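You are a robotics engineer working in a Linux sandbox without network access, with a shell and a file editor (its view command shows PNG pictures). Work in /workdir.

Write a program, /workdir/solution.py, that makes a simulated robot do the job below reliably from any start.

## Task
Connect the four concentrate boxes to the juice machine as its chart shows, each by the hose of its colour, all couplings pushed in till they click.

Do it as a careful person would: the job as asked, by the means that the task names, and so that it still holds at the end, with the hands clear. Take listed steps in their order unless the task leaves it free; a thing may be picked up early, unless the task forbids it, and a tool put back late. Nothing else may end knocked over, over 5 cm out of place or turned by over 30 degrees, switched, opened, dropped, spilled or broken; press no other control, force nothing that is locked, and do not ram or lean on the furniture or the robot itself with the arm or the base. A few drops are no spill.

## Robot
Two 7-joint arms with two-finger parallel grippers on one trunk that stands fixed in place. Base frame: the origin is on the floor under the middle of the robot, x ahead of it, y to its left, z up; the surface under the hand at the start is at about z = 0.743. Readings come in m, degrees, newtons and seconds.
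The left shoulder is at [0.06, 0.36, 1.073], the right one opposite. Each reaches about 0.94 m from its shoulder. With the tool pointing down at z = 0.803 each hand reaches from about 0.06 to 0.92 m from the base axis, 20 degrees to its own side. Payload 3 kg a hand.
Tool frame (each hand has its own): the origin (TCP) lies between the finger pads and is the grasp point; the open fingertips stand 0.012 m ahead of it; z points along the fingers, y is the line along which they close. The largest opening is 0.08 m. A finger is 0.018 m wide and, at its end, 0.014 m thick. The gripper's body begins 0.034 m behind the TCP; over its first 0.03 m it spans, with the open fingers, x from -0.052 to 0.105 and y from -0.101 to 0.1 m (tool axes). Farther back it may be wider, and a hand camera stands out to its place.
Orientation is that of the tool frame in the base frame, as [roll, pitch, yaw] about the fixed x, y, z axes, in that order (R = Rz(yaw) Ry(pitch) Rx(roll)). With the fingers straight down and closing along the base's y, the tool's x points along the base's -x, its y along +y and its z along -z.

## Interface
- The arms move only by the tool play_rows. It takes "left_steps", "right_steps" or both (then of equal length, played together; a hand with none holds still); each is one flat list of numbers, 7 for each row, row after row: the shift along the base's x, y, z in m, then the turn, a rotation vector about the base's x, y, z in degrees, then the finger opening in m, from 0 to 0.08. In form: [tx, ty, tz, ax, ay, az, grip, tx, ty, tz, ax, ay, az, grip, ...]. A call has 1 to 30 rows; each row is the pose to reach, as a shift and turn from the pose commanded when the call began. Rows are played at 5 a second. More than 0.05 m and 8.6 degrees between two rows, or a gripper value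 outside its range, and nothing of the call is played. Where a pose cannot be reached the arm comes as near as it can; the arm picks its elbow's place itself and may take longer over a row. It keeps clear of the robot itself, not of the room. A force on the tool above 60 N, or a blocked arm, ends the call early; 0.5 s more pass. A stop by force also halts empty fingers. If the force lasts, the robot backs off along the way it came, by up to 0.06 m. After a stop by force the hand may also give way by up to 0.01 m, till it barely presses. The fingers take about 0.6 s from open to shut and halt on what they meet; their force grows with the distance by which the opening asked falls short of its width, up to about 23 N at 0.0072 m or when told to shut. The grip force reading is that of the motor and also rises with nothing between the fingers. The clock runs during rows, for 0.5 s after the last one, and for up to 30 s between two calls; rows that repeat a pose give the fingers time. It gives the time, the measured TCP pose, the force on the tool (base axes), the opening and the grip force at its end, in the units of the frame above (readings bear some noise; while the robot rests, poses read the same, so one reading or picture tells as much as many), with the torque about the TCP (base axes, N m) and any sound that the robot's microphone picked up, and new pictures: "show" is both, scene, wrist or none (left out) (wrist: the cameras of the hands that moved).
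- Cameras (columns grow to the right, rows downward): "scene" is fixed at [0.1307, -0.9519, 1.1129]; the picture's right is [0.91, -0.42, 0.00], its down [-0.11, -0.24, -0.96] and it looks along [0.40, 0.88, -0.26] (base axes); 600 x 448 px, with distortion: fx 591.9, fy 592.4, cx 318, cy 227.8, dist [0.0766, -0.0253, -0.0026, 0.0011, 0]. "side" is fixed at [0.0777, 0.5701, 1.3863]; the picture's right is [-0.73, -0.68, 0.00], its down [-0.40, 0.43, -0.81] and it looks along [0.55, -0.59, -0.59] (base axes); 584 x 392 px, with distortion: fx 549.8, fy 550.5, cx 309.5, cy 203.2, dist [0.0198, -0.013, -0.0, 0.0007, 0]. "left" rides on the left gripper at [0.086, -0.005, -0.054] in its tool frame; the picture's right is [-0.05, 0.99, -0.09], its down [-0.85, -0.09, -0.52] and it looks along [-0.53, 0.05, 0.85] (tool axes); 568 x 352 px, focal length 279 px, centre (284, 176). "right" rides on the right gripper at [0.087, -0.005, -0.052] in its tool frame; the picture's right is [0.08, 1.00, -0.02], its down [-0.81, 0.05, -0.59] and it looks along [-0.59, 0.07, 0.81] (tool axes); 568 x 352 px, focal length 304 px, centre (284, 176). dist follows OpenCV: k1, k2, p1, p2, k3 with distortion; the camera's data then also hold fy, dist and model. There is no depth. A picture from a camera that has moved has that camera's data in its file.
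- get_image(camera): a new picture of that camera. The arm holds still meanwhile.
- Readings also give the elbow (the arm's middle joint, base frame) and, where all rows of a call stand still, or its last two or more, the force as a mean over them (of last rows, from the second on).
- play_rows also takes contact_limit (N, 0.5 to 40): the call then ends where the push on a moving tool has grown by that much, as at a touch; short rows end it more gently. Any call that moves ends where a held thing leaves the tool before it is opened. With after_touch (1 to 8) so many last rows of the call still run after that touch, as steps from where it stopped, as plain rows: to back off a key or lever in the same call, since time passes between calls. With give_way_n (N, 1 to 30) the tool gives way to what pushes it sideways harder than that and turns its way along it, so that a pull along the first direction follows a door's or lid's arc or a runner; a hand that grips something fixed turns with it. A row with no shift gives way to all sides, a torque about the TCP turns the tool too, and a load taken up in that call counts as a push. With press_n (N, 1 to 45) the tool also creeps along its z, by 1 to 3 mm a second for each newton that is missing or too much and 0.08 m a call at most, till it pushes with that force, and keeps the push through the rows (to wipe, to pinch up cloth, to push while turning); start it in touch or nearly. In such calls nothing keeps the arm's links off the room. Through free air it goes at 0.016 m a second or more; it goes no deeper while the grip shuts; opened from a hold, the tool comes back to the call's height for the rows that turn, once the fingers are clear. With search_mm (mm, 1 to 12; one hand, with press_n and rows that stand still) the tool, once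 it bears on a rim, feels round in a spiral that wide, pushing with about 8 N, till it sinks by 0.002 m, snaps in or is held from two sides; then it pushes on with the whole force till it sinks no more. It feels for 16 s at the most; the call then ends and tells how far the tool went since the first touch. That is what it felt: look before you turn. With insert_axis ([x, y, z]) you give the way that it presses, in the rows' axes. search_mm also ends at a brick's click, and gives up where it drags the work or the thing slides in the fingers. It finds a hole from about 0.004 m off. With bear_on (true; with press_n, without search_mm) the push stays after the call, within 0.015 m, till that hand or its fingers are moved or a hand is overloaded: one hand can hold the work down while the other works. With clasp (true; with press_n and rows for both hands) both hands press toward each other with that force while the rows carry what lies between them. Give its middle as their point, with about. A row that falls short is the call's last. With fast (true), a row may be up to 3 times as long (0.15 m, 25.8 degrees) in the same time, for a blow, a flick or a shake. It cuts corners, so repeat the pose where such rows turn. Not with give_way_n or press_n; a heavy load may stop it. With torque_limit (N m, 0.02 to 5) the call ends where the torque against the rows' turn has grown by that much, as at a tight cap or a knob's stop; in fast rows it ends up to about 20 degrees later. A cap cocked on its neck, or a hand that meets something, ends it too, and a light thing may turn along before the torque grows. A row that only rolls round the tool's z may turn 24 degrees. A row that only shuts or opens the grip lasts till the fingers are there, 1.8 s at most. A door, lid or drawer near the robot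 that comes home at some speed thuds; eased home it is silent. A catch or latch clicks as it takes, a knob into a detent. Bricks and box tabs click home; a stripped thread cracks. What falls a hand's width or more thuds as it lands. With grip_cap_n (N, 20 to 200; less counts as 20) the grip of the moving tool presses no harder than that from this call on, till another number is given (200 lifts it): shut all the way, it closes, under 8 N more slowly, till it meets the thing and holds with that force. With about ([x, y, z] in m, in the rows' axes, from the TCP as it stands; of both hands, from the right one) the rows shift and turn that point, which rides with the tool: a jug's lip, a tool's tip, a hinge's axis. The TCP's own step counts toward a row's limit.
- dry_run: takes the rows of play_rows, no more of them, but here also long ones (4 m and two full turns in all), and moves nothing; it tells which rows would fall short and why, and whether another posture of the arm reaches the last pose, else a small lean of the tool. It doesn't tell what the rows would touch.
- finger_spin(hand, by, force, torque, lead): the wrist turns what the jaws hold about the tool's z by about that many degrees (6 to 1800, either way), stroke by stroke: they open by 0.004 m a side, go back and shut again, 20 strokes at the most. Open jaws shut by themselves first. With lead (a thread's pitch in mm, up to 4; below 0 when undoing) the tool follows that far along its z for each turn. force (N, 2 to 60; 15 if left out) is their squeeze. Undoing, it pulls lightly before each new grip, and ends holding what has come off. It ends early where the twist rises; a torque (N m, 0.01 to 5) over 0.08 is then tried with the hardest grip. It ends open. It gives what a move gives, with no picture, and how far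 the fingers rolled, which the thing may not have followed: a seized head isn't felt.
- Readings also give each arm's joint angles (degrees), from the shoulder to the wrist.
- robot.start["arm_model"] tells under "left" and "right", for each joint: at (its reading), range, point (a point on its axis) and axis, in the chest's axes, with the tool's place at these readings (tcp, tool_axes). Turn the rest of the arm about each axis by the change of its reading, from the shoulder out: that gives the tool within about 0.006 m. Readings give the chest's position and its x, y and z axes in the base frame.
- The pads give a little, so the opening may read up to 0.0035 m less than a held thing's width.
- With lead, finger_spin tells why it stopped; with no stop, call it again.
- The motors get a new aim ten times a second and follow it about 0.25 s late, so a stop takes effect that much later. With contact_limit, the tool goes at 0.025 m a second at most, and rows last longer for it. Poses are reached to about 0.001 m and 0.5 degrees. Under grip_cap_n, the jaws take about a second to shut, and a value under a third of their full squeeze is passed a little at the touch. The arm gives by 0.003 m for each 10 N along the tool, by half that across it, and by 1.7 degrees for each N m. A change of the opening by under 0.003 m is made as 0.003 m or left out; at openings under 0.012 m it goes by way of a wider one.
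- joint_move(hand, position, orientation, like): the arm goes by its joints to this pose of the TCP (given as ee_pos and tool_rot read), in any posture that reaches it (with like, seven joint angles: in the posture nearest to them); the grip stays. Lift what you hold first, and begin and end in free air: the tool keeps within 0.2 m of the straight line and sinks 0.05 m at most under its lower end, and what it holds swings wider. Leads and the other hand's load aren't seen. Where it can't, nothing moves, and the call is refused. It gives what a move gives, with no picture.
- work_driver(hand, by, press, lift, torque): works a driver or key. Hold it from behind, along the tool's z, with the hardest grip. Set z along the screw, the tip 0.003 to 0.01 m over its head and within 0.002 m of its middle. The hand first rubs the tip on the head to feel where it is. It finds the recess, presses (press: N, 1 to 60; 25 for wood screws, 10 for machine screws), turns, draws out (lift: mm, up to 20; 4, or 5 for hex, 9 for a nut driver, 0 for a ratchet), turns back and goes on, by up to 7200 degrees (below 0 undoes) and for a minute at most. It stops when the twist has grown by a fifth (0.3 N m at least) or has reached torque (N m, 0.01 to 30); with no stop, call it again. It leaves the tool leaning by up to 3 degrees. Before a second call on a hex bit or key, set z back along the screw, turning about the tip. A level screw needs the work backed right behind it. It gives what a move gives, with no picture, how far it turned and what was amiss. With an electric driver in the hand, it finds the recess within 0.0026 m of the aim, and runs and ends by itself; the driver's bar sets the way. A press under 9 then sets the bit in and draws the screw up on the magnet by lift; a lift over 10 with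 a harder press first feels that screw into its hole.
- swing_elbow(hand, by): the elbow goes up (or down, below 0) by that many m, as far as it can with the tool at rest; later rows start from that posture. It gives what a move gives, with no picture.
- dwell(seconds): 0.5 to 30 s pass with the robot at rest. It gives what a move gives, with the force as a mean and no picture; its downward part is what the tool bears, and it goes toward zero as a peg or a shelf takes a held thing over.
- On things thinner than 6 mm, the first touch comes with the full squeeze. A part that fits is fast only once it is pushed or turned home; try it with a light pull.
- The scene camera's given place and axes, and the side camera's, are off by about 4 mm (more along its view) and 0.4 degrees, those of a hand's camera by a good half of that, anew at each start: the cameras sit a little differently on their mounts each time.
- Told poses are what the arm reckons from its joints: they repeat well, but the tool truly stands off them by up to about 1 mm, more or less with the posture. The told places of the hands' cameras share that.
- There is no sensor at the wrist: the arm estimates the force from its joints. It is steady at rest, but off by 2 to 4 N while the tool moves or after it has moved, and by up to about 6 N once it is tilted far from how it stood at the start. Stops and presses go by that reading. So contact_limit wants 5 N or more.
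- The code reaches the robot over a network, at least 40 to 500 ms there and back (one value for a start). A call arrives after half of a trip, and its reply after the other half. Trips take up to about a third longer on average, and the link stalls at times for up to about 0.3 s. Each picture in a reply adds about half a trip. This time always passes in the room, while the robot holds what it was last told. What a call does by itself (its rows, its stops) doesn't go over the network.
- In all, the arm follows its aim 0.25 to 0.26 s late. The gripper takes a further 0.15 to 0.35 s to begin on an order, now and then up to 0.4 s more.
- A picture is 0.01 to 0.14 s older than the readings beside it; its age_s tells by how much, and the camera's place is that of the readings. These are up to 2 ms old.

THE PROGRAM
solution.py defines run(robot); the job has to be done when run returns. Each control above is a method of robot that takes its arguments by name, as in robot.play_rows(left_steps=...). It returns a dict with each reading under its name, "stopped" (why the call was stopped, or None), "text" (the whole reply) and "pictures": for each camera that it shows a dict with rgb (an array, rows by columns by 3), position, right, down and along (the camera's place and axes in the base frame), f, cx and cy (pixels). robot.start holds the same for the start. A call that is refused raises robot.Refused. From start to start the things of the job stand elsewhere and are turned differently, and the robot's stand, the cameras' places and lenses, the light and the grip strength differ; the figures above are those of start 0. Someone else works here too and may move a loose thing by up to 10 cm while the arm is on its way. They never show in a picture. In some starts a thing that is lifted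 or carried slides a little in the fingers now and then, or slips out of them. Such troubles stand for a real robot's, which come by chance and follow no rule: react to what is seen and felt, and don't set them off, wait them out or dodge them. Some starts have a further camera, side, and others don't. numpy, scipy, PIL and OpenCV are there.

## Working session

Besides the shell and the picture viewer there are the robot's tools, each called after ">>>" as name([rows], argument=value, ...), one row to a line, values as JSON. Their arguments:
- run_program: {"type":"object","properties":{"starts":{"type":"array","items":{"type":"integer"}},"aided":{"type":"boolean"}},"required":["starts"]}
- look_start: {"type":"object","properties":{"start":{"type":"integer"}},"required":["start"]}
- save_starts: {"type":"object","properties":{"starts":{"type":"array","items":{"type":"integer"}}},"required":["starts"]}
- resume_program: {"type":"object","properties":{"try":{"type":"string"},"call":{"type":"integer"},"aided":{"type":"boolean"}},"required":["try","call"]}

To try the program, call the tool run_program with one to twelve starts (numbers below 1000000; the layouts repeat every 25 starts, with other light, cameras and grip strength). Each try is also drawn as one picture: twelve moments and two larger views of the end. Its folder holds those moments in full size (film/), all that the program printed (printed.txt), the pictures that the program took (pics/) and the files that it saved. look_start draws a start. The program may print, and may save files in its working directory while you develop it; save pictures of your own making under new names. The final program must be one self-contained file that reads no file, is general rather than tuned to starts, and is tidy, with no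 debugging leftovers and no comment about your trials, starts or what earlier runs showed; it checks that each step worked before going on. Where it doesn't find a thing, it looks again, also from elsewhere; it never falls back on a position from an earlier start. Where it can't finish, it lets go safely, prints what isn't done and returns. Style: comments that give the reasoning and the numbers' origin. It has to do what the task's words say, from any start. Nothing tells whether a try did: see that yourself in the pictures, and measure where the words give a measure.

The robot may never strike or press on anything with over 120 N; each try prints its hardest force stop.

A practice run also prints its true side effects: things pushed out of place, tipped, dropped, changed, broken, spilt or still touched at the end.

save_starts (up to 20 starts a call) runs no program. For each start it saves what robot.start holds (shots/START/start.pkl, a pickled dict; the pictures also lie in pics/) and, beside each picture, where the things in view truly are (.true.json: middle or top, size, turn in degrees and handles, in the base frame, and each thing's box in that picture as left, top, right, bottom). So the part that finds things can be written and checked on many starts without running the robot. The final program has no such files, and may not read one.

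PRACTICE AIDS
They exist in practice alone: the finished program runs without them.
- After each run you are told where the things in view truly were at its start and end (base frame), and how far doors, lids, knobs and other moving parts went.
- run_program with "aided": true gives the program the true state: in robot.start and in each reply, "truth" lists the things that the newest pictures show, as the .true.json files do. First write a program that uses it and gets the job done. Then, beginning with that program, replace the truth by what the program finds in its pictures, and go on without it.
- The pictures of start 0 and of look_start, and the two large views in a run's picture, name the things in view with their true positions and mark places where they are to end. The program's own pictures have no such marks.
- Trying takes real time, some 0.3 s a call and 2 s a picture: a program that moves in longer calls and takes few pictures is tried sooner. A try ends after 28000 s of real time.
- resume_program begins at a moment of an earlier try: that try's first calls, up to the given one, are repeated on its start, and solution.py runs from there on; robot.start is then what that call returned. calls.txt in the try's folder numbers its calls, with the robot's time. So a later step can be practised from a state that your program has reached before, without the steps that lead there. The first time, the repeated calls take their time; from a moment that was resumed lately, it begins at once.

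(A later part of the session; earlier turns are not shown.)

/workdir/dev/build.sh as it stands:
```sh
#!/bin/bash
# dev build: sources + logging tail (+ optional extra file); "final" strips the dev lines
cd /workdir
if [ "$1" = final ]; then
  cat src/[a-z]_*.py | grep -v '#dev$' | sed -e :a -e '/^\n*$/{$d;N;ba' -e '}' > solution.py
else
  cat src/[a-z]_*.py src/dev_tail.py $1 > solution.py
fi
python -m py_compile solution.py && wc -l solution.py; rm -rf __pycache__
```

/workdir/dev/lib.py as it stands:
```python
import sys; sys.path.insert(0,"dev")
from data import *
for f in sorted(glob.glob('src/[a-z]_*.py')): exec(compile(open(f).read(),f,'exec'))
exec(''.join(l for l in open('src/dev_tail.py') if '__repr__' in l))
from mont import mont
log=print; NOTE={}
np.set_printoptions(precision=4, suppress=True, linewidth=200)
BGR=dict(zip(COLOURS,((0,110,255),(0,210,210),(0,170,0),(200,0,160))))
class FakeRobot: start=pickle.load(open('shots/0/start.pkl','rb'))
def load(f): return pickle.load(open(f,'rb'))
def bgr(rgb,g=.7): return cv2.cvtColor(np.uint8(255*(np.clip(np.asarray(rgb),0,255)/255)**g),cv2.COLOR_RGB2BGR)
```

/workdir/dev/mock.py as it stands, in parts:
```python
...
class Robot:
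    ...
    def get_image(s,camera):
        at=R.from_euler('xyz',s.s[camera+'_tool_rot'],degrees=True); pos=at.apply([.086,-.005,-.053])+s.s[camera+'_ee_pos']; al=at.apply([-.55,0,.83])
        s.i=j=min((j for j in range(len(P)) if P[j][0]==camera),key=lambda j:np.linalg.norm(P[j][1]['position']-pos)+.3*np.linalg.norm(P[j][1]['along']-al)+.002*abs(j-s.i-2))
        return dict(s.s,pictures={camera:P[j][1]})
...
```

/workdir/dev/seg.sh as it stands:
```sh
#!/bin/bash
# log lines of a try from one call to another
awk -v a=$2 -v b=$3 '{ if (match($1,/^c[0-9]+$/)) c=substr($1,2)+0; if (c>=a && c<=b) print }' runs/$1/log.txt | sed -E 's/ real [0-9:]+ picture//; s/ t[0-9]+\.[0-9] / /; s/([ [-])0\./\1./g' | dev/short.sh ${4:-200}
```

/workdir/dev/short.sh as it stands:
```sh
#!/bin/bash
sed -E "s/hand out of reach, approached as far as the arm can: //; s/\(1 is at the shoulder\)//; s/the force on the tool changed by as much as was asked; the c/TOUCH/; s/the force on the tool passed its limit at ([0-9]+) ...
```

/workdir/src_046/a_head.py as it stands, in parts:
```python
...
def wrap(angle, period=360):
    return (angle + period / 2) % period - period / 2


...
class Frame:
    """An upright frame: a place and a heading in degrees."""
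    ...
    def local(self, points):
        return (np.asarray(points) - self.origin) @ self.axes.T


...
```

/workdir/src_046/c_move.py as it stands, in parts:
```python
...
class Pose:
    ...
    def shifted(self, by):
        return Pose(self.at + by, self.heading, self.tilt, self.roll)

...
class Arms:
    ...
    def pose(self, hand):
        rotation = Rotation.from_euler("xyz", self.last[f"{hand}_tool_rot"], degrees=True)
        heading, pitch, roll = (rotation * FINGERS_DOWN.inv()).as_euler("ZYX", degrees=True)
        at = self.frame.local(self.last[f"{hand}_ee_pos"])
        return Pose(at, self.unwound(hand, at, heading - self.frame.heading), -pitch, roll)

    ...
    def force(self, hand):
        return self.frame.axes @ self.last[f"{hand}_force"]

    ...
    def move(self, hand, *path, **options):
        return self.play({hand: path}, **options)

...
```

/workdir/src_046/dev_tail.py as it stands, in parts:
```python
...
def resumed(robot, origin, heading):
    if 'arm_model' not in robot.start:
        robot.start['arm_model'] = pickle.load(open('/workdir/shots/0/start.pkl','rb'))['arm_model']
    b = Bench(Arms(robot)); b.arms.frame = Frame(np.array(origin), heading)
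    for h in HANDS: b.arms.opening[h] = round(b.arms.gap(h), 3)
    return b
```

View /workdir/view/a.png

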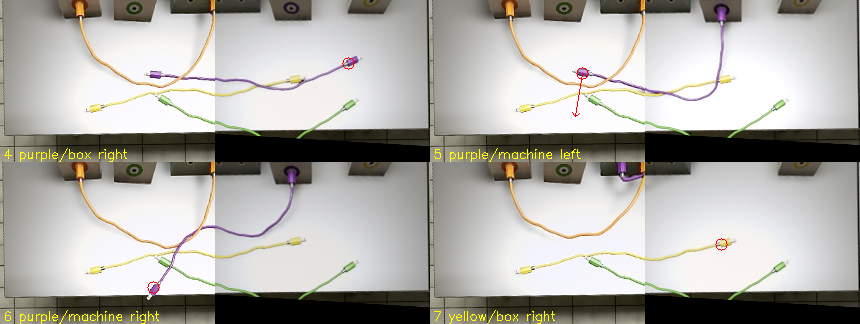

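```bash
cd /workdir && grep -nE "^ ?(17[4-9]|18[0-9]|19[0-3])[ :.]" runs/052_start711/calls.txt | cut -c1-110; python - <<'E'
import sys; sys.path.insert(0,'dev')
from lib import *
for n in (26,27,29,32,35):
  p=load(glob.glob('runs/052_start711/p%03d*.pkl'%n)[0]); fr=Frame(*p['note']['machine'])
  print(n,[(t['name'][:14],*fr.local(t['centre']).round(4).tolist(),round(float(wrap(t['yaw']+90-fr.heading)),1),t['tilt']) for t in p['truth'] if 'yaw' in t and 'grape' in t['name']])
E
```

```text
174:174 604.2 s play_rows
175:175 615.0 s play_rows
176:176 619.7 s play_rows
177:177 620.9 s play_rows
178:178 623.1 s play_rows
179:179 640.4 s play_rows
180:180 642.4 s play_rows
181:181 659.2 s play_rows
182:182 662.4 s play_rows
183:183 665.7 s play_rows
184:184 669.0 s play_rows
185:185 672.2 s play_rows
186:186 673.1 s play_rows
187:187 675.3 s play_rows
188:188 677.7 s play_rows
189:189 679.8 s play_rows
190:190 681.4 s play_rows
191:191 683.9 s play_rows
192:192 690.9 s play_rows
193:193 691.9 s play_rows
26 [('grape concentr', 0.056, -0.2155, 0.0948, 0.0, 0)]
27 [('grape concentr', 0.056, -0.2155, 0.0948, 0.0, 0)]
29 []
32 []
35 []
```

View /workdir/runs/052_start711/film/09_620s.png

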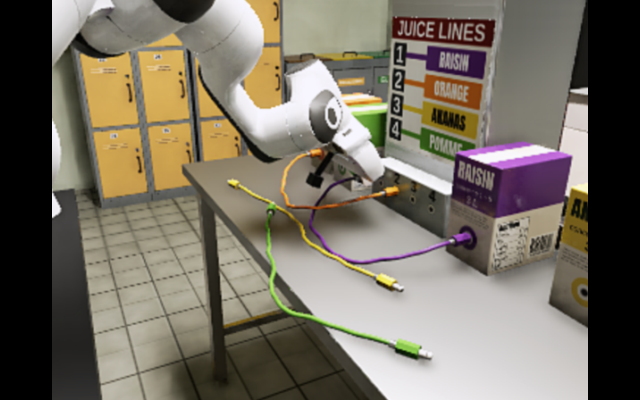

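```bash
cd /workdir; cat dev/x.py | head -60; cat dev/frame.py; cat src/dev_tail.py
```

```text
WALK=1; SEED=2
def state(arms):
    return [(arms.frame.local(t['centre']).round(3).tolist(), t.get('yaw'), t.get('tilt')) for t in arms.last.get('truth') or [] if t['name'].startswith(('purple', 'grape'))][2:]
def run(robot):
    b = resumed(robot, ORIGIN, HEADING); arms = b.arms; arms.opening['left']=0
    P = Pose(np.array([-.023,-.254,.0555]),0,30); arms.opening['right']=OPENING; L=arms.pose('left'); rng=np.random.default_rng(SEED)
    arms.move('right', *way_out(P)[:0:-1]); arms.feel('right', P.shifted([-.03,0,.035]))
    for k in range(45):
        P.at[:2]=np.array(state(arms)[0][0][:2])-[.0135,0]
        arms.move('right', P, step=.01); arms.grip('right',0)
        press(arms,'right',0,rng.uniform(28,34),0); arms.move('right', loaded(arms,'right',direction(0)))
        if WALK:
            Q=arms.pose("right").at
            arms.move('right', *[Pose(Q+[x,y,0], -y/.012*2.5, 30) for x,y in ((-.002,.012),(-.004,-.008),(-.003,0))], step=.003); print(arms.force("right").round(),end=" ")
        arms.grip('right',OPENING); arms.move('right', P.shifted([-.03,0,.035]), step=.01)
        arms.move("left", L.upright(.11), L.upright(.11).shifted([0,-.04,0]), L.upright(.02), L.upright(.1), L.upright(.02), step=.01)
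        s=state(arms); print(k, s[0][0][0], *s[1][0][:2], *s[1][1:], arms.heard['pop'])
        if len(s)<2 or abs(s[1][0][0]-.082)>.008 or s[1][2]: break
ORIGIN,HEADING=[0.726, -0.0036, 0.7446],-1.0
# python dev/frame.py RUNDIR : appends that try's frame to dev/x.py
import re,sys
L=open(f'/workdir/runs/{sys.argv[1]}/log.txt').read(); m=re.search(r'machine Frame\(origin=array\(\[(.*?)\]\), heading=np.float64\((.*?)\)',L); z=re.search(r'table True \S+ (\S+)',L)
o=[float(x) for x in m[1].split(',')]; o[2]=float(z[1]) if z else o[2]; open('/workdir/dev/x.py','a').write(f'ORIGIN,HEADING={o},{m[2]}\n')


import sys, pickle, time
_out = sys.stdout
_log = open('log.txt', 'w', buffering=1)
_n = [0, 0]
np.set_printoptions(precision=4, suppress=True, linewidth=200)
def log(*a): print(*a, file=_log)
def trace_call(arms, paths, options, final=True):
    l = arms.last; _n[1] += 1
    extra = [x[:150] for x in l['text'].split('\n') if not x.startswith(('left', 'right', 'chest', 'clock', 'pictures', 'truth', 'stop')) or 'reach' in x[:40] or 'clear' in x[:80]]
    options = {k: round(v) for k, v in options.items() if k not in ('insert_axis', 'about')}
    for h in paths:
        p = arms.pose(h)
        if .012 < l[h + '_finger_gap'] < .022 and l.get('truth'):
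            T = [Pose(p.at, 0, 30).rotation.apply(p.rotation.inv().apply(arms.frame.local(t['centre']) - p.at)) for t in l['truth'] if 'coupling' in t['name']]
            T = [t for t in T if np.linalg.norm(t) < .04]
            if T: extra = extra + ['IN %.0f %.0f' % (T[0][0] * 1000, T[0][2] * 1000)]
        miss = np.linalg.norm(paths[h][-1].at - p.at) if len(paths[h]) and final else 0
        log(f"  c{_n[1]} t{l['clock']} {h[0]}", p.at, '%.0f %.0f %.0f' % (p.heading, p.tilt, p.roll), 'F', l[h + '_force'], 'g', l[h + '_finger_gap'], 'J', ' '.join('%d' % l[h + '_joint angles'][k] for k in (2, 4, 5, 6)),
            'MISS %.3f' % miss if miss > .004 and not l['stopped'] else '', {k: v for k, v in options.items() if k != 'insert_axis'} or '', (l['stopped'] or '').split('): ')[-1][:60], extra or '')
def trace_picture(arms, hand, reply):
    _n[0] += 1; _n[1] += 1
    log(f'  c{_n[1]} real {time.strftime("%H:%M:%S")} picture p{_n[0]:03d}_{hand}')
    pickle.dump({'pic': reply['pictures'][hand], 'truth': reply.get('truth'), 'state': {k: v for k, v in arms.last.items() if k not in ('pictures', 'truth')}, 'note': dict(NOTE)}, open(f'p{_n[0]:03d}_{hand}.pkl', 'wb'))
NOTE = {}

Pose.__repr__ = lambda p: '(%.3f %.3f %.4f h%d t%d)' % (*p.at, wrap(p.heading), p.tilt)
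End.__repr__ = lambda e: e.colour + '/' + e.goal
Grip.__repr__ = lambda g: f'{g.hand} {g.pose}' + ' rake' * (not g.opening) + (f' -> {g.set_down}' if g.set_down else '')
def resumed(robot, origin, heading):
    if 'arm_model' not in robot.start:
        robot.start['arm_model'] = pickle.load(open('/workdir/shots/0/start.pkl','rb'))['arm_model']
    b = Bench(Arms(robot)); b.arms.frame = Frame(np.array(origin), heading)
    for h in HANDS: b.arms.opening[h] = round(b.arms.gap(h), 3)
    return b
```

```bash
cd /workdir && cat > dev/x.py <<'E'
def state(arms, reply):
    return [(t['name'][:14], arms.frame.local(t['centre']).round(4).tolist(), t.get('yaw'), t.get('tilt')) for t in reply.get('truth') or [] if 'hose' not in t['name'] and ('coupling' not in t['name'] or 'purple' in t['name'])]
def run(robot):
    b = resumed(robot, ORIGIN, HEADING); arms = b.arms
    r = robot.get_image(camera='scene')
    for s in state(arms, r): print(s)
E
python dev/frame.py 052_start711; dev/build.sh dev/x.py; tail -1 dev/x.py
```

```text
1620 solution.py
ORIGIN,HEADING=[0.792, -0.0235, 0.7462],0.0
```

>>> resume_program(try="052_start711", call=181, aided=true)

```text
start 711: the program ran to its end; ended at 659 s after 1 calls; force stops 1, the hardest at 60 N; side effects: ju grape box tipped; ju grape box was pushed out of place; ju grape a is still touched; ju orange hose is still touched; picture: runs/053_start711/film.png
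truly, at the start (base frame, m): orange hose middle [0.648, 0.017, 0.75]; orange coupling middle [0.619, 0.302, 0.755], turned 169.0 degrees; orange coupling middle [0.699, -0.263, 0.755], turned 172.0 degrees; green hose middle [0.469, -0.143, 0.75]; green coupling middle [0.544, 0.123, 0.755], turned -30.0 degrees; green coupling middle [0.529, -0.401, 0.755], turned -144.0 degrees; purple hose middle [0.603, -0.114, 0.75]; purple coupling middle [0.612, 0.171, 0.755], turned 12.0 degrees; purple coupling middle [0.627, -0.399, 0.755], turned 88.0 degrees; yellow hose middle [0.564, 0.033, 0.75]; yellow coupling middle [0.519, 0.314, 0.755], turned -178.0 degrees; yellow coupling middle [0.599, -0.25, 0.755], turned -171.0 degrees; apple concentrate box middle [0.804, 0.18, 0.841], turned -72.0 degrees; grape concentrate box middle [0.848, -0.239, 0.841], turned -90.0 degrees; orange concentrate box middle [0.787, 0.34, 0.841], turned -95.0 degrees; pineapple concentrate box middle [0.825, -0.446, 0.841], turned -81.0 degrees
truly, at the end (base frame, m): orange hose middle [0.653, 0.157, 0.801]; orange coupling middle [0.762, 0.346, 0.795], turned -86.0 degrees; orange coupling middle [0.775, 0.006, 0.796], turned -89.0 degrees; green hose middle [0.469, -0.144, 0.75]; green coupling middle [0.543, 0.122, 0.755], turned 152.0 degrees; green coupling middle [0.529, -0.401, 0.755], turned -145.0 degrees; purple hose middle [0.839, -0.125, 0.902]; purple coupling middle [0.767, 0.064, 0.798], turned -108.0 degrees; yellow hose middle [0.56, 0.032, 0.75]; yellow coupling middle [0.519, 0.313, 0.755], turned -166.0 degrees; yellow coupling middle [0.596, -0.25, 0.755], turned -167.0 degrees; apple concentrate box middle [0.845, 0.204, 0.841], turned -93.0 degrees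; orange concentrate box middle [0.855, 0.352, 0.841], turned -86.0 degrees; grape concentrate box middle [1.029, -0.244, 0.861], turned -79.0 degrees
('purple couplin', [-0.025, 0.0875, 0.0518], -108.0, 85)
('purple couplin', [0.225, -0.2295, 0.2168], 12.0, 17)
('apple concentr', [0.053, 0.2275, 0.0948], -93.0, 0)
('orange concent', [0.063, 0.3755, 0.0948], -86.0, 0)
('grape concentr', [0.237, -0.2205, 0.1148], -79.0, 109)
```

```bash
cd /workdir && cat > dev/x.py <<'E'
def state(arms, reply):
    return [(t['name'][:6], arms.frame.local(t['centre']).round(4).tolist(), t.get('yaw'), t.get('tilt')) for t in reply.get('truth') or [] if 'grape' in t['name'] or 'purple c' in t['name']]
def run(robot):
    b = resumed(robot, ORIGIN, HEADING); arms = b.arms; arms.opening['right']=0
    r = robot.get_image(camera='scene')
    print(state(arms, r)); print([t for t in r['truth'] if 'grape' in t['name']])
    for k in range(3):
        arms.move('right', hold=11, press_n=18, search_mm=6, insert_axis=[1,0,0])
        print(arms.last['clock'], state(arms, arms.last))
E
python dev/frame.py 052_start711; dev/build.sh dev/x.py; tail -1 dev/x.py
```

```text
1623 solution.py
ORIGIN,HEADING=[0.792, -0.0235, 0.7462],0.0
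```

>>> resume_program(try="052_start711", call=178, aided=true)

```text
start 711: the program ran to its end; ended at 664 s after 4 calls; force stops 1, the hardest at 60 N; side effects: ju grape box tipped; ju grape box was pushed out of place; ju grape a is still touched; ju orange hose is still touched; picture: runs/054_start711/film.png
truly, at the start (base frame, m): orange hose middle [0.648, 0.017, 0.75]; orange coupling middle [0.619, 0.302, 0.755], turned 169.0 degrees; orange coupling middle [0.699, -0.263, 0.755], turned 172.0 degrees; green hose middle [0.469, -0.143, 0.75]; green coupling middle [0.544, 0.123, 0.755], turned -30.0 degrees; green coupling middle [0.529, -0.401, 0.755], turned -144.0 degrees; purple hose middle [0.603, -0.114, 0.75]; purple coupling middle [0.612, 0.171, 0.755], turned 12.0 degrees; purple coupling middle [0.627, -0.399, 0.755], turned 88.0 degrees; yellow hose middle [0.564, 0.033, 0.75]; yellow coupling middle [0.519, 0.314, 0.755], turned -178.0 degrees; yellow coupling middle [0.599, -0.25, 0.755], turned -171.0 degrees; apple concentrate box middle [0.804, 0.18, 0.841], turned -72.0 degrees; grape concentrate box middle [0.848, -0.239, 0.841], turned -90.0 degrees; orange concentrate box middle [0.787, 0.34, 0.841], turned -95.0 degrees; pineapple concentrate box middle [0.825, -0.446, 0.841], turned -81.0 degrees
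truly, at the end (base frame, m): orange hose middle [0.657, 0.156, 0.815]; orange coupling middle [0.762, 0.346, 0.795], turned -86.0 degrees; orange coupling middle [0.775, 0.006, 0.796], turned -88.0 degrees; green hose middle [0.469, -0.144, 0.75]; green coupling middle [0.543, 0.122, 0.755], turned 152.0 degrees; green coupling middle [0.529, -0.401, 0.755], turned -145.0 degrees; purple hose middle [0.84, -0.123, 0.904]; purple coupling middle [0.765, 0.064, 0.799], turned -111.0 degrees; purple coupling middle [1.023, -0.239, 0.962], turned -9.0 degrees; yellow hose middle [0.56, 0.032, 0.75]; yellow coupling middle [0.519, 0.313, 0.755], turned -166.0 degrees; yellow coupling middle [0.596, -0.25, 0.755], turned -167.0 degrees; apple concentrate box middle [0.845, 0.204, 0.841], turned -93.0 degrees; orange concentrate box middle [0.855, 0.352, 0.841], turned -86.0 degrees; grape concentrate box middle [1.029, -0.247, 0.859], turned -97.0 degrees
[('purple', [-0.029, 0.0875, 0.0528], -119.0, 83), ('purple', [-0.041, -0.2165, 0.0488], 171.0, 91), ('grape ', [0.052, -0.2155, 0.0948], -89.0, 0)]
[{'name': 'grape concentrate box', 'centre': [0.844, -0.239, 0.841], 'size': [0.105, 0.16, 0.19], 'yaw': -89.0, 'tilt': 0, 'foot_top_z': [0.746, 0.936]}]
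640.5 [('purple', [-0.028, 0.0865, 0.0528], -121.0, 81), ('purple', [0.212, -0.2165, 0.2198], -8.0, 14), ('grape ', [0.23, -0.2235, 0.1178], -98.0, 106)]
657.4 [('purple', [-0.028, 0.0865, 0.0528], -111.0, 82), ('purple', [0.219, -0.2165, 0.2188], -8.0, 17), ('grape ', [0.232, -0.2235, 0.1168], -98.0, 108)]
664.1 [('purple', [-0.027, 0.0875, 0.0528], -111.0, 81), ('purple', [0.231, -0.2155, 0.2158], -9.0, 21), ('grape ', [0.237, -0.2235, 0.1128], -97.0, 112)]
```

```bash
cd /workdir && cat > dev/x.py <<'E'
def state(arms, reply):
    return [(*arms.frame.local(t['centre']).round(3).tolist(), t.get('yaw'), t.get('tilt')) for t in reply.get('truth') or [] if 'grape' in t['name'] or 'purple' in t['name']]
def run(robot):
    b = resumed(robot, ORIGIN, HEADING); arms = b.arms; arms.opening['right']=0
    r = robot.get_image(camera='scene'); old=None
    def show(tag):
        nonlocal old
        s=state(arms, arms.last)
        if s[2:]!=old: print(tag, arms.last['clock'], s, arms.force('right'), [l for l in arms.last['text'].split('\n') if 'heard' in l])
        old=s[2:]
        return len(s)<4 or s[-1][-1]>20
    for k in range(30):
        arms.move('right', hold=1)
        if show('wait'): return
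    for k in range(10):
        arms.move('right', hold=4, press_n=8, insert_axis=[1,0,0])
        if show('press'): return
    p=arms.pose('right').shifted([.002,0,0])
    for k in range(40):
        arms.move('right', p.shifted(.006*k/40*np.array([0,np.cos(k),np.sin(k)])))
        if show('spiral %d'%k): return
    arms.move('right', p.shifted([-.002,0,0]))
    for k in range(2):
        arms.move('right', hold=11, press_n=18, search_mm=6, insert_axis=[1,0,0])
        if show('search'): return
E
python dev/frame.py 052_start711; dev/build.sh dev/x.py
```

```text
1639 solution.py
```

>>> resume_program(try="052_start711", call=178, aided=true)

```text
start 711: the program ran to its end; ended at 723 s after 84 calls; force stops 0; side effects: ju grape a is still touched; picture: runs/055_start711/film.png
truly, at the start (base frame, m): orange hose middle [0.648, 0.017, 0.75]; orange coupling middle [0.619, 0.302, 0.755], turned 169.0 degrees; orange coupling middle [0.699, -0.263, 0.755], turned 172.0 degrees; green hose middle [0.469, -0.143, 0.75]; green coupling middle [0.544, 0.123, 0.755], turned -30.0 degrees; green coupling middle [0.529, -0.401, 0.755], turned -144.0 degrees; purple hose middle [0.603, -0.114, 0.75]; purple coupling middle [0.612, 0.171, 0.755], turned 12.0 degrees; purple coupling middle [0.627, -0.399, 0.755], turned 88.0 degrees; yellow hose middle [0.564, 0.033, 0.75]; yellow coupling middle [0.519, 0.314, 0.755], turned -178.0 degrees; yellow coupling middle [0.599, -0.25, 0.755], turned -171.0 degrees; apple concentrate box middle [0.804, 0.18, 0.841], turned -72.0 degrees; grape concentrate box middle [0.848, -0.239, 0.841], turned -90.0 degrees; orange concentrate box middle [0.787, 0.34, 0.841], turned -95.0 degrees; pineapple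 concentrate box middle [0.825, -0.446, 0.841], turned -81.0 degrees
truly, at the end (base frame, m): orange hose middle [0.643, 0.163, 0.772]; orange coupling middle [0.762, 0.346, 0.795], turned -86.0 degrees; orange coupling middle [0.775, 0.006, 0.795], turned -90.0 degrees; green hose middle [0.469, -0.144, 0.75]; green coupling middle [0.543, 0.122, 0.755], turned 151.0 degrees; green coupling middle [0.529, -0.401, 0.755], turned -145.0 degrees; purple hose middle [0.63, -0.079, 0.768]; purple coupling middle [0.767, 0.064, 0.798], turned -115.0 degrees; purple coupling middle [0.751, -0.24, 0.795], turned 172.0 degrees; yellow hose middle [0.559, 0.032, 0.75]; yellow coupling middle [0.519, 0.313, 0.755], turned -167.0 degrees; yellow coupling middle [0.597, -0.25, 0.755], turned -163.0 degrees; apple concentrate box middle [0.845, 0.204, 0.841], turned -93.0 degrees; orange concentrate box middle [0.855, 0.352, 0.841], turned -86.0 degrees; grape concentrate box middle [0.844, -0.239, 0.841], turned -89.0 degrees
wait 624.1 [(-0.163, -0.056, 0.023, None, None), (-0.029, 0.088, 0.053, -119.0, 83), (-0.041, -0.216, 0.049, 171.0, 91), (0.052, -0.216, 0.095, -89.0, 0)] [ 1.2  1.6 -1.4] []
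search 723.3 [(-0.162, -0.056, 0.022, None, None), (-0.025, 0.088, 0.052, -115.0, 85), (-0.041, -0.216, 0.049, 172.0, 91), (0.052, -0.216, 0.095, -89.0, 0)] [-1.2  0.9 -1.8] []
```

```bash
cd /workdir && cat runs/055_start711/printed.txt | cut -c1-260 | head -40
```

```text
wait 624.1 [(-0.163, -0.056, 0.023, None, None), (-0.029, 0.088, 0.053, -119.0, 83), (-0.041, -0.216, 0.049, 171.0, 91), (0.052, -0.216, 0.095, -89.0, 0)] [ 1.2  1.6 -1.4] []
search 723.3 [(-0.162, -0.056, 0.022, None, None), (-0.025, 0.088, 0.052, -115.0, 85), (-0.041, -0.216, 0.049, 172.0, 91), (0.052, -0.216, 0.095, -89.0, 0)] [-1.2  0.9 -1.8] []
```

```bash
cd /workdir && cat dev/t28.py; ls runs | tr '\n' ' ' | cut -c1-3000; python dev/t28.py 026 034 037 046 052 2>&1 | cut -c1-220 | tail -30
```

```text
# jumps of boxes between pictures that no push explains
from lib import *
import re
for d in sorted(sum((glob.glob('runs/%s_*'%r) for r in sys.argv[1:]),[])):
    last={}; ctx=[]; c=0
    for l in open(d+'/log.txt'):
        if l.startswith(('plan','GRIP','NEXT','plug')): ctx.append(' '.join(l.split()[:3 if l.startswith('plug') else 2])+('>' if '->' in l and l.startswith('GRIP') else ''))
        m=re.search(r'c(\d+) real \S+ picture (p\d+_\w+)',l)
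        if not m: continue
        try: p=load(f'{d}/{m[2]}.pkl')
        except Exception: continue
        for t in p['truth'] or []:
            if 'concentrate' in t['name']:
                n=t['name'][:5]; col={'grape':'purple','apple':'green','orang':'orange','pinea':'yellow'}[n]
                if n in last:
                    t0,i,c0,k0=last[n]; dd=np.linalg.norm(np.subtract(t['centre'],t0['centre']))
                    if (dd>.02 or abs(t['tilt']-t0['tilt'])>3) and not any(x.startswith('plan') for x in ctx[i:]):
                        print(d[5:],n,'c%s-%s'%(c0,m[1]),'t%d-%d'%(k0,p['state']['clock']),'%.3f'%dd,t0['yaw'],t['yaw'],t['tilt'],ctx[i:][-4:])
                last[n]=(t,len(ctx),m[1],p['state']['clock'])
002_start8 004_start3 005_start3 006_start103 006_start128 006_start28 006_start3 006_start53 006_start78 007_start103 007_start153 007_start28 007_start3 007_start53 007_start78 008_start103 008_start153 008_start28 008_start3 008_start53 009_start200 009_start202 009_start204 009_start206 009_start208 009_start213 009_start216 009_start218 009_start219 009_start220 009_start222 009_start224 010_start103 010_start153 010_start28 010_start3 010_start53 010_start78 011_start301 011_start305 011_start307 011_start309 011_start310 011_start311 011_start312 011_start314 011_start315 011_start317 011_start321 012_start202 012_start206 012_start208 012_start216 012_start219 012_start224 012_start305 012_start315 013_start202 013_start206 013_start224 013_start305 013_start310 013_start315 014_start315 015_start315 016_start202 016_start206 016_start216 016_start224 017_start224 018_start206 019_start200 019_start204 019_start206 019_start208 019_start213 019_start216 019_start219 019_start224 019_start301 019_start305 019_start310 019_start315 020_start200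 020_start204 020_start224 020_start310 021_start200 021_start224 021_start310 022_start310 023_start310 024_start310 025_start401 025_start404 025_start405 025_start406 025_start408 025_start410 025_start412 025_start413 025_start415 025_start416 025_start419 025_start424 026_start401 026_start406 026_start413 026_start415 026_start416 026_start502 026_start503 026_start504 026_start507 026_start509 026_start511 026_start514 027_start406 028_start406 029_start406 030_start406 031_start511 032_start416 033_start509 034_start401 034_start406 034_start416 034_start503 034_start507 034_start509 034_start514 034_start608 034_start610 034_start612 034_start617 034_start622 035_start507 036_start514 037_start406 037_start503 037_start507 037_start514 037_start608 037_start612 038_start503 039_start503 040_start503 041_start503 042_start514 043_start406 044_start406 045_start406 046_start700 046_start701 046_start702 046_start704 046_start711 046_start713 046_start715 046_start718 046_start719 046_start720 046_start721 046_start723 047_start720 048_start720 049_start406 050_start406 051_start406 052_start701 052_start711 052_start713 052_start718 052_start723 052_start803 052_start805 052_start806 052_start808 052_start810 052_start816 052_start824 053_start711 054_start711 055_start711 
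026_start406 grape c145-158 t524-582 0.036 -90.0 -98.0 61 ['GRIP right>', 'NEXT purple/box']
026_start415 pinea c216-232 t792-857 0.029 -81.0 -95.0 0 ['GRIP right>', 'NEXT purple/box']
026_start509 grape c71-83 t249-306 0.017 -93.0 -95.0 8 ['GRIP right']
026_start509 grape c83-98 t306-351 0.016 -95.0 -94.0 0 ['plug purple/box NONE', 'NEXT purple/box']
026_start509 grape c149-160 t492-540 0.007 -95.0 -95.0 5 ['GRIP right']
026_start509 grape c160-166 t540-549 0.007 -95.0 -94.0 0 []
026_start509 grape c187-198 t595-641 0.013 -94.0 -95.0 8 ['GRIP right']
026_start509 grape c198-203 t641-648 0.012 -95.0 -95.0 0 []
034_start416 apple c358-395 t1432-1590 0.023 -96.0 -62.0 0 ['plug green/box CLICK', 'NEXT purple/box', 'GRIP right>', 'NEXT green/box']
034_start503 apple c1230-1256 t3899-3998 0.022 -89.0 -88.0 0 ['plug green/box NONE', 'NEXT green/machine', 'GRIP left']
034_start507 pinea c691-706 t2232-2284 0.037 -92.0 -98.0 0 ['GRIP right>', 'NEXT yellow/box']
034_start617 grape c107-163 t417-636 0.032 -86.0 -83.0 0 ['NEXT purple/machine', 'GRIP right', 'plug purple/machine CLICK', 'NEXT yellow/box']
037_start406 grape c206-217 t765-813 0.207 -91.0 -42.0 0 ['GRIP left>']
037_start514 pinea c327-344 t1248-1320 0.038 -90.0 -90.0 0 ['GRIP right']
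037_start514 pinea c344-354 t1320-1346 0.021 -90.0 -98.0 0 []
037_start612 pinea c310-325 t1135-1189 0.027 -95.0 -109.0 0 ['GRIP right>', 'NEXT green/machine']
046_start713 pinea c348-517 t1234-1841 0.025 -90.0 -116.0 0 ['GRIP left>', 'NEXT yellow/machine', 'GRIP right>', 'NEXT green/machine']
046_start720 grape c269-281 t993-1042 0.125 -84.0 -81.0 0 ['GRIP right', 'plug yellow/box NONE']
052_start713 pinea c564-578 t2044-2100 0.022 -128.0 -119.0 0 ['GRIP right>', 'NEXT green/machine']
052_start718 apple c193-210 t679-732 0.025 -97.0 -88.0 0 ['GRIP right>', 'NEXT purple/machine']
052_start805 grape c287-391 t1041-1402 0.023 -93.0 -92.0 0 ['NEXT green/box', 'GRIP right', 'plug green/box CLICK', 'NEXT green/machine']
052_start810 grape c744-762 t2968-3050 0.038 -88.0 -73.0 0 ['GRIP left>', 'NEXT yellow/machine']
052_start824 apple c455-471 t1612-1674 0.030 -86.0 -67.0 0 ['GRIP left>', 'NEXT green/box']
```

```bash
cd /workdir && python - <<'E'
import sys; sys.path.insert(0,'dev')
from lib import *
for d in ('026_start406','037_start406','046_start720','046_start711'):
  old=None; print(d)
  for f in sorted(glob.glob(f'runs/{d}/p*.pkl')):
    p=load(f)
    if not p['note'].get('machine'): continue
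    fr=Frame(*p['note']['machine'])
    s=[(*fr.local(t['centre']).round(3).tolist(),round(float(wrap(t['yaw']+90-fr.heading))),t['tilt']) for t in p['truth'] if 'grape' in t['name']]
    if s and (old is None or np.abs(np.subtract(s[0],old))[:2].max()>.006): print('  ',f[-14:-4],p['state']['clock'],s[0]); old=s[0]
E
dev/seg.sh 046_start720 268 281 170; cat runs/049_start406/printed.txt | tail -3;  cat runs/050_start406/printed.txt | tail -3
```

```text
026_start406
   p018_right 448.1 (0.075, -0.251, 0.095, -1, 0)
   p022_right 524.1 (0.083, -0.253, 0.095, 1, 0)
   /p025_left 582.7 (0.112, -0.262, 0.116, -7, 61)
037_start406
   p015_right 354.0 (0.078, -0.252, 0.094, -1, 0)
   /p036_left 813.9 (-0.122, -0.285, 0.094, 49, 0)
046_start720
   /p020_left 347.4 (0.08, -0.232, 0.095, 0, 0)
   /p051_left 1042.8 (-0.041, -0.2, 0.095, 2, 0)
046_start711
   p022_right 344.0 (0.056, -0.216, 0.095, 0, 0)
 c268 r [-.1766 -.4915 .2507] 11 -0 0 F [-.5,-1.4,.0] g .08 J 5 -1 54 -17 
 c268 l [-.345 .458 .4633] 0 0 -0 F [1.1,-1.8,.8] g .0798 J -31 -18 84 -4 
 c269 p050_right
socket .97 [((-.0025),(-.002))]
GRIP right (-.163 -.327 .0155 h-90 t30)
 c270 r [-.1626 -.2964 .2497] -90 0 0 F [.4,-.1,-.9] g .0344 J 1 0 55 100 
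 c270 l [-.3439 .4584 .4623] 0 0 -0 F [1.5,-2.4,.8] g .0798 J -31 -18 84 -4 
 c271 r [-.1631 -.3277 .0406] -90 30 -0 F [-.4,-.3,.3] g .0344 J -24 -15 44 118 {cl11} 
 c272 r [-.1632 -.327 .0156] -90 30 0 F [-.3,-.3,1.8] g .0344 J -36 1 41 109 {cl7} 
 c273 r [-.1632 -.327 .0156] -90 30 0 F [-.2,-.2,1.9] g .0171 J -36 1 41 109 ['IN 12 -7']
 c274 r [-.1491 -.3618 .0984] -54 -0 -1 F [-.1,.2,-1.3] g .0171 J -18 16 41 47 {cl11} OVER156['IN 12 -8']
plug yellow/box NONE
 c275 r [-.1631 -.2969 .0999] -90 -0 0 F [-.7,-.7,-.9] g .0171 J -24 21 40 86 {cl11} ['IN 12 -7']
 c276 r [-.1634 -.3231 .0495] -90 25 1 F [.1,-2.5,.8] g .0171 J -37 5 40 104 {cl11} TOUCH ['IN 12 -8']
 c277 r [-.1639 -.3231 .0497] -90 25 1 F [-3.6,-4.3,2.5] g .0341 J -37 5 41 104 
 c278 r [-.163 -.2971 .3098] -90 1 -0 F [-.9,-.5,-1.8] g .0341 J -30 9 64 94 {cl11} 
 c279 l [-.2617 .275 .4745] 0 17 0 F [1.4,-2.4,-1.3] g .0798 J -16 -13 62 15 
 c279 r [-.2623 -.2651 .4747] 0 17 -0 F [-.6,.2,-1.6] g .0795 J -26 -14 60 24 
 untwist right [-26.8 -14.4]
 c280 r [-.2623 -.265 .4746] -0 17 0 F [.4,-1.0,.7] g .0795 J 0 -5 59 19 
 c281 p051_left
0.08 829.6 (-0.184 0.032 0.0798 h-51 t0) [1.4, 0.5, -2.5]  [([-0.0096, -0.2516, 0.0494], -142.0, 91), ([0.0824, -0.252, 0.0944], -91.0, 0)] []
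0.1 831.2 (-0.184 0.033 0.1011 h-51 t0) [2.1, -1.1, -1.3]  [([-0.0096, -0.2516, 0.0494], -141.0, 90), ([0.0824, -0.252, 0.0944], -91.0, 0)] []
0.12 832.8 (-0.184 0.032 0.1193 h-51 t0) [3.1, -1.1, -0.6]  [([-0.0096, -0.2516, 0.0494], -140.0, 90), ([0.0824, -0.252, 0.0944], -91.0, 0)] []
10 1025.1 [([-0.009, -0.254, 0.049], 171.0, 91), ([0.083, -0.253, 0.094], -90.0, 0)] {'snap': 0, 'pop': 0}
11 1045.7 [([-0.009, -0.254, 0.049], -133.0, 90), ([0.083, -0.253, 0.094], -90.0, 0)] {'snap': 0, 'pop': 0}
12 1066.8 [([0.02, -0.254, 0.148], -2.0, 52), ([0.12, -0.252, 0.123], -90.0, 40)] {'snap': 0, 'pop': 0}
```

```bash
cd /workdir && cat > dev/t30.py <<'E'
# roll of couplings that sit in boxes
from lib import *
for d in sorted(sum((glob.glob('runs/%s*'%r) for r in sys.argv[1:]),[])):
  out={}
  for f in sorted(glob.glob(f'{d}/p*.pkl')):
    try: p=load(f)
    except Exception: continue
    if not p['note'].get('machine'): continue
    fr=Frame(*p['note']['machine'])
    for t in p['truth'] or []:
      c=fr.local(t['centre'])
      if 'coupling' in t['name'] and abs(c[2]-.05)<.004 and abs(c[1])>.15:
        out.setdefault(t['name'][0],[]).append((int(wrap(t['yaw']-fr.heading)),t['tilt']))
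  print(d[5:],'  '.join('%s %s..%s'%(k,v[0],v[-1][0]) for k,v in sorted(out.items())))
E
python dev/t30.py 037 046 052
```

```text
037_start406 g (91, 90)..91  o (109, 90)..55  p (-62, 90)..-69
037_start503 g (128, 90)..43  o (82, 90)..50  p (-72, 90)..-122  y (1, 89)..-168
037_start507 g (10, 90)..2  o (-6, 91)..-6  p (-78, 89)..-102  y (-134, 90)..-143
037_start514 g (-135, 90)..129  o (100, 90)..27  p (-142, 91)..-135  y (90, 92)..90
037_start608 g (92, 90)..91  o (14, 91)..42  p (-138, 91)..-148  y (-103, 90)..-122
037_start612 g (-89, 90)..-89  o (-29, 90)..-14  p (-102, 90)..-122  y (94, 91)..74
046_start700 g (73, 90)..71  o (142, 90)..153  p (14, 89)..151  y (-119, 90)..-143
046_start701 g (91, 91)..92  o (-6, 91)..-2  p (26, 90)..14  y (167, 90)..-151
046_start702 g (-119, 90)..-71  o (119, 90)..33  p (-57, 90)..-120  y (-162, 91)..-156
046_start704 g (16, 90)..10  o (-177, 91)..-167  p (160, 91)..151  y (15, 90)..15
046_start711 o (-88, 90)..-88  p (-152, 90)..-156
046_start713 g (155, 88)..111  o (-54, 90)..-33  p (-6, 90)..-162  y (176, 91)..87
046_start715 g (-145, 90)..8  o (22, 90)..17  p (-1, 89)..-3  y (-50, 89)..-126
046_start718 g (18, 96)..27  o (115, 90)..15  p (-158, 91)..-142  y (134, 91)..136
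046_start719 g (9, 90)..6  o (-124, 90)..-35  p (-116, 90)..-145  y (-94, 90)..-143
046_start720 g (-39, 90)..4  o (5, 91)..0  p (-99, 90)..-141  y (102, 92)..99
046_start721 g (13, 91)..20  o (170, 90)..-2  p (-163, 91)..-143  y (18, 90)..167
046_start723 g (92, 90)..90  o (38, 90)..20  p (177, 93)..-161  y (-176, 91)..-172
052_start701 g (153, 91)..141  o (46, 91)..58  p (173, 91)..-1  y (88, 90)..78
052_start711 g (-7, 91)..-8  o (-84, 91)..-86  p (175, 91)..173  y (-60, 89)..-111
052_start713 g (88, 91)..88  o (-6, 91)..-16  p (173, 91)..144  y (-179, 91)..68
052_start718 g (16, 91)..84  o (32, 91)..46  p (163, 90)..174  y (167, 91)..163
052_start723 g (-10, 93)..3  o (46, 90)..25  p (-170, 91)..-162  y (-14, 88)..-100
052_start803 g (22, 91)..37  o (-95, 89)..-91  p (-177, 91)..-174  y (104, 90)..134
052_start805 g (9, 91)..-3  o (73, 90)..40  p (-172, 91)..-162  y (-139, 90)..-144
052_start806 g (21, 90)..10  o (-3, 91)..-8  p (-166, 91)..-148  y (91, 90)..91
052_start808 g (26, 89)..142  o (-159, 90)..97  p (34, 89)..121  y (141, 91)..152
052_start810 g (-167, 89)..69  o (-160, 90)..-117  p (127, 91)..104  y (-97, 90)..-96
052_start816 g (96, 90)..72  o (115, 90)..35  p (-164, 91)..-145  y (178, 91)..179
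052_start824 g (-16, 90)..70  o (-14, 91)..-7  p (-159, 91)..-158  y (-172, 92)..-146
```

```bash
cd /workdir && cat > dev/x.py <<'E'
def state(arms, reply):
    return [(*arms.frame.local(t['centre']).round(3).tolist(), t.get('yaw'), t.get('tilt')) for t in reply.get('truth') or [] if 'grape' in t['name'] or 'purple' in t['name']]
def run(robot):
    b = resumed(robot, ORIGIN, HEADING); arms = b.arms; arms.opening['right']=0
    r = robot.get_image(camera='scene'); old=None
    def show(tag):
        s=state(arms, arms.last)
        print(tag, arms.last['clock'], s, arms.force('right'), arms.force('left'), arms.last['stopped'], [l for l in arms.last['text'].split('\n') if 'heard' in l or 'went' in l])
        return len(s)<4 or s[-1][-1]>20
    arms.move('right', hold=11, press_n=18, search_mm=3, insert_axis=[1,0,0])
    if show('search'): return
    arms.move('right', hold=11, press_n=18, search_mm=6, insert_axis=[1,0,0])
    if show('search'): return
E
python dev/frame.py 052_start711; dev/build.sh dev/x.py; ls runs/054_start711/film; dev/sum.sh 046_start711
```

```text
1627 solution.py
00_0s.png
01_34s.png
02_69s.png
03_106s.png
04_136s.png
05_183s.png
06_224s.png
07_281s.png
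08_372s.png
09_470s.png
10_588s.png
11_664s.png
== runs/046_start711 real 22:39:01 real 22:59:38  untwist 2 reach 0
Pg Py Po Po | c57 ob Lfree | c73 ob L - - - - - - - + | c101 om R - - - + | c121 pb R - - - - - - + | c147 pm Lfree | c161 pm R - - - - NONE! | c190 pm R - - - - NONE! | c220 pm R - - - - NONE!
```

>>> resume_program(try="052_start711", call=178, aided=true)

```text
start 711: the program ran to its end; ended at 649 s after 3 calls; force stops 0; side effects: ju grape a is still touched; picture: runs/056_start711/film.png
truly, at the start (base frame, m): orange hose middle [0.648, 0.017, 0.75]; orange coupling middle [0.619, 0.302, 0.755], turned 169.0 degrees; orange coupling middle [0.699, -0.263, 0.755], turned 172.0 degrees; green hose middle [0.469, -0.143, 0.75]; green coupling middle [0.544, 0.123, 0.755], turned -30.0 degrees; green coupling middle [0.529, -0.401, 0.755], turned -144.0 degrees; purple hose middle [0.603, -0.114, 0.75]; purple coupling middle [0.612, 0.171, 0.755], turned 12.0 degrees; purple coupling middle [0.627, -0.399, 0.755], turned 88.0 degrees; yellow hose middle [0.564, 0.033, 0.75]; yellow coupling middle [0.519, 0.314, 0.755], turned -178.0 degrees; yellow coupling middle [0.599, -0.25, 0.755], turned -171.0 degrees; apple concentrate box middle [0.804, 0.18, 0.841], turned -72.0 degrees; grape concentrate box middle [0.848, -0.239, 0.841], turned -90.0 degrees; orange concentrate box middle [0.787, 0.34, 0.841], turned -95.0 degrees; pineapple concentrate box middle [0.825, -0.446, 0.841], turned -81.0 degrees
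truly, at the end (base frame, m): orange hose middle [0.643, 0.163, 0.772]; orange coupling middle [0.762, 0.346, 0.795], turned -85.0 degrees; orange coupling middle [0.775, 0.006, 0.795], turned -90.0 degrees; green hose middle [0.469, -0.144, 0.75]; green coupling middle [0.543, 0.122, 0.755], turned 151.0 degrees; green coupling middle [0.529, -0.401, 0.755], turned -145.0 degrees; purple hose middle [0.63, -0.079, 0.769]; purple coupling middle [0.765, 0.063, 0.799], turned -114.0 degrees; purple coupling middle [0.751, -0.24, 0.795], turned 171.0 degrees; yellow hose middle [0.559, 0.032, 0.75]; yellow coupling middle [0.519, 0.313, 0.755], turned -167.0 degrees; yellow coupling middle [0.596, -0.25, 0.755], turned -162.0 degrees; apple concentrate box middle [0.845, 0.204, 0.841], turned -93.0 degrees; orange concentrate box middle [0.855, 0.352, 0.841], turned -86.0 degrees; grape concentrate box middle [0.844, -0.239, 0.841], turned -89.0 degrees
search 640.5 [(-0.162, -0.056, 0.023, None, None), (-0.027, 0.086, 0.053, -116.0, 83), (-0.041, -0.216, 0.049, 171.0, 91), (0.052, -0.216, 0.095, -89.0, 0)] [-11.   -2.4  -0.4] [0.4 1.6 0. ] None ['the right tool went since the first touch: [0.0016, -0.0009, -0.0002]']
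search 648.6 [(-0.162, -0.056, 0.023, None, None), (-0.027, 0.086, 0.053, -114.0, 83), (-0.041, -0.216, 0.049, 171.0, 91), (0.052, -0.216, 0.095, -89.0, 0)] [-3.2  0.5 -3.2] [-2.5  2.4  2.2] stopped in row 11 (right hand): it sank and bears again, or is held from two sides; the commanded pose is now the measured one ['the right tool went since the first touch: [0.0001, 0.0001, -0.0001]']
```

```bash
cd /workdir && cat runs/056_start711/printed.txt | cut -c1-360 | head -40
```

```text
search 640.5 [(-0.162, -0.056, 0.023, None, None), (-0.027, 0.086, 0.053, -116.0, 83), (-0.041, -0.216, 0.049, 171.0, 91), (0.052, -0.216, 0.095, -89.0, 0)] [-11.   -2.4  -0.4] [0.4 1.6 0. ] None ['the right tool went since the first touch: [0.0016, -0.0009, -0.0002]']
search 648.6 [(-0.162, -0.056, 0.023, None, None), (-0.027, 0.086, 0.053, -114.0, 83), (-0.041, -0.216, 0.049, 171.0, 91), (0.052, -0.216, 0.095, -89.0, 0)] [-3.2  0.5 -3.2] [-2.5  2.4  2.2] stopped in row 11 (right hand): it sank and bears again, or is held from two sides; the commanded pose is now the measured one ['the right tool went since the first touc
```

```bash
cd /workdir && dev/build.sh >/dev/null; dev/seg.sh 052_start723 228 272 150 | grep -v "^ c[0-9]* l "; python dev/top.py 052_start723 6 12 3
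```

```text
 c228 p047_right
closer green/box ['0.91 -.277 .290 120']
 c229 r [-.178 .2248 .25 ] 1 -0 0 F [.3,-.2,.7] g .08 J -1 1 67 37 
 c230 p048_right
socket .96 [((0.002),(0.005))]
GRIP right (-.271 .280 .0155 h120 t30)
 c231 r [-.2555 .2532 .25 ] 120 -0 -0 F [.3,-1.5,.2] g .0337 J 19 -11 62 -69 
 c232 r [-.2715 .2798 .0396] 120 30 0 F [-.1,.8,.7] g .0337 J 34 4 34 -89 {cl11} 
 c233 r [-.271 .2796 .0156] 120 30 0 F [.3,-.2,.6] g .0337 J 33 3 33 -90 {cl7} 
 c234 r [-.2709 .2797 .0158] 120 30 0 F [.4,-.3,.4] g .0172 J 33 3 33 -90 ['IN 11 -7']
 c235 r [-.1303 .2318 .0995] 17 -0 0 F [-.7,1.8,-.2] g .017 J -3 3 61 18 {cl11} ['IN 12 -6']
 c236 r [-.0671 .2291 .072 ] 1 30 -0 F [.1,1.5,-.7] g .0169 J -19 -5 26 46 {cl11} ['IN 12 -5']
 c237 r [-.066 .2294 .0562] 1 30 -0 F [.4,1.1,.3] g .0169 J -19 -4 26 47 {cl11} ['IN 12 -6']
 c238 r [-.0448 .2305 .0571] 1 30 0 F [-2.4,.7,.1] g .0169 J -18 -4 28 45 {cl7} TOUCH ['IN 12 -6']
 c239 r [-.0381 .2309 .0514] 1 28 -0 F [-.1,2.1,2.0] g .0169 J -17 -3 33 43 {pr18,se6} SANK; the comm ['went: [.0068,.0004,-.0055]','IN 12 -5']
 depth [ .013 .0009 -.0051] False slack .0062
 c240 r [-.037 .2322 .051 ] 0 30 -0 F [-5.6,-.2,1.8] g .0169 J -18 -4 32 45 ['IN 12 -6']
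 depth [ .0141 .0022 -.0055] False slack .0062
 c241 r [-.0369 .2317 .0509] 1 30 0 F [-5.3,5.2,-3.9] g .0169 J -17 -4 30 44 {pr18,se6} ['went: [.0001,-.0006,-.0001]','IN 12 -6']
 depth [ .0142 .0017 -.0056] False slack .0062
 c242 r [-.0357 .2324 .052 ] -0 29 0 F [-3.4,7.3,-6.3] g .0169 J -17 -4 33 45 ['IN 12 -6']
 depth [ .0154 .0023 -.0045] False slack .0062
 c243 r [-.0347 .2311 .0535] 2 30 -1 F [-3.2,-2.4,2.4] g .0169 J -17 -4 32 43 OVER60 ['IN 12 -7']
 depth [ .0164 .001 -.003 ] False slack .0062
 c244 r [-.0326 .2311 .0549] 2 28 -0 F [-2.5,-1.9,3.9] g .017 J -16 -3 34 42 OVER62 ['IN 12 -7']
 depth [ .0185 .001 -.0016] False slack .0062
 c245 r [-.0329 .2326 .0548] 0 31 -1 F [-7.3,-3.6,4.0] g .0172 J -19 -4 33 47 OVER60 ['IN 12 -7']
 depth [ .0182 .0025 -.0017] False slack .0062
 c246 r [-.0315 .2332 .0555] -1 30 -0 F [2.0,.4,-.6] g .0172 J -19 -4 35 47 OVER88 ['IN 12 -7']
 depth [ .0196 .0031 -.001 ] False slack .0062
 c247 r [-.0316 .2328 .0553] 0 31 -0 F [-2.4,-1.1,2.3] g .0172 J -19 -4 32 46 OVER63 ['IN 11 -7']
 depth [ .0195 .0027 -.0012] False slack .0062
 c248 p049_right
NOTE regrip
 c249 r [-.0316 .2325 .0551] 0 31 -0 F [3.2,2.0,.1] g .0172 J -19 -4 32 46 ['IN 11 -7']
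 c250 r [-.0325 .2324 .0553] 0 31 -0 F [.9,.7,.0] g .0262 J -19 -4 31 46 
 c251 r [-.0599 .2309 .0556] 0 31 -0 F [.6,1.2,.3] g .0262 J -20 -5 26 48 {cl7} 
 c252 r [-.0606 .2322 .057 ] 0 31 -0 F [-1.5,.6,3.4] g .0048 J -20 -5 26 49 
 c253 r [-.06 .2346 .0577] 1 30 -0 F [-5.5,2.9,3.5] g .0048 J -19 -5 27 47 
 depth [-.0088 .005 .0012] False slack .0062
 c254 r [-.0593 .2352 .0579] -1 30 0 F [-13.3,2.8,4.0] g .0048 J -19 -4 28 48 
 depth [-.0081 .0056 .0014] False slack .0062
 c255 r [-.0591 .2347 .0581] -1 30 -0 F [-9.7,4.3,4.1] g .0049 J -20 -5 28 49 
 depth [-.0079 .005 .0016] False slack .0062
 c256 p050_right
NOTE regrip
 c257 r [-.0592 .2325 .058 ] -1 30 -0 F [-2.1,4.5,2.1] g .0049 J -20 -5 28 49 MISS .004 
 c258 r [-.0592 .2323 .0579] -1 31 -0 F [-.2,1.7,.2] g .0259 J -20 -5 27 49 
 c259 r [-.04 .2306 .0555] -1 30 -0 F [.7,.9,-.8] g .0259 J -19 -4 31 48 {cl7} 
 c260 r [-.0402 .2307 .0559] -1 30 -0 F [.3,-.4,-1.1] g .0174 J -19 -4 31 48 ['IN 20 -7']
 c261 p051_right
 c262 r [-.0402 .2307 .0559] -1 30 -0 F [-.1,-.2,-1.1] g .0174 J -19 -4 31 48 ['IN 20 -7']
 c263 r [-.0654 .2303 .056 ] -1 30 -0 F [1.0,1.3,.3] g .0173 J -21 -5 27 50 ['IN 20 -8']
plug green/box NONE
 c264 r [-.1948 .2042 .1009] 60 -0 0 F [1.3,.9,.1] g .0172 J 5 -5 48 -18 {cl11} ['IN 19 -8']
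 c265 r [-.18 .23 .0401] 61 30 -1 F [.5,.1,.2] g .0172 J 18 0 3 -30 {cl11} ['IN 20 -8']
 c266 r [-.1792 .2303 .0213] 60 30 0 F [.9,.2,.4] g .0172 J 18 0 3 -30 {cl7} TOUCH ['IN 20 -8']
 c267 r [-.1805 .2301 .0211] 60 30 -0 F [.5,-.3,1.8] g .0172 J 18 0 2 -30 {cl7} TOUCH ['IN 19 -7']
 c268 r [-.1802 .2298 .0209] 60 30 0 F [1.4,-.4,2.5] g .0341 J 18 0 2 -30 
 c269 r [-.1954 .2038 .3097] 60 0 0 F [.2,1.6,-.9] g .0341 J 7 -3 71 -19 {cl11} 
 c270 r [-.2622 -.2646 .4743] -0 17 0 F [-.1,.8,.8] g .08 J -12 -5 60 0 
 c271 p052_left
 c272 p053_right
boxes .88 h81 .072 .366 0 | .84 h141 .078 .230 0 | .93 h332 .086 -.286 -1 | .87 h105 .081 -.461 2
```

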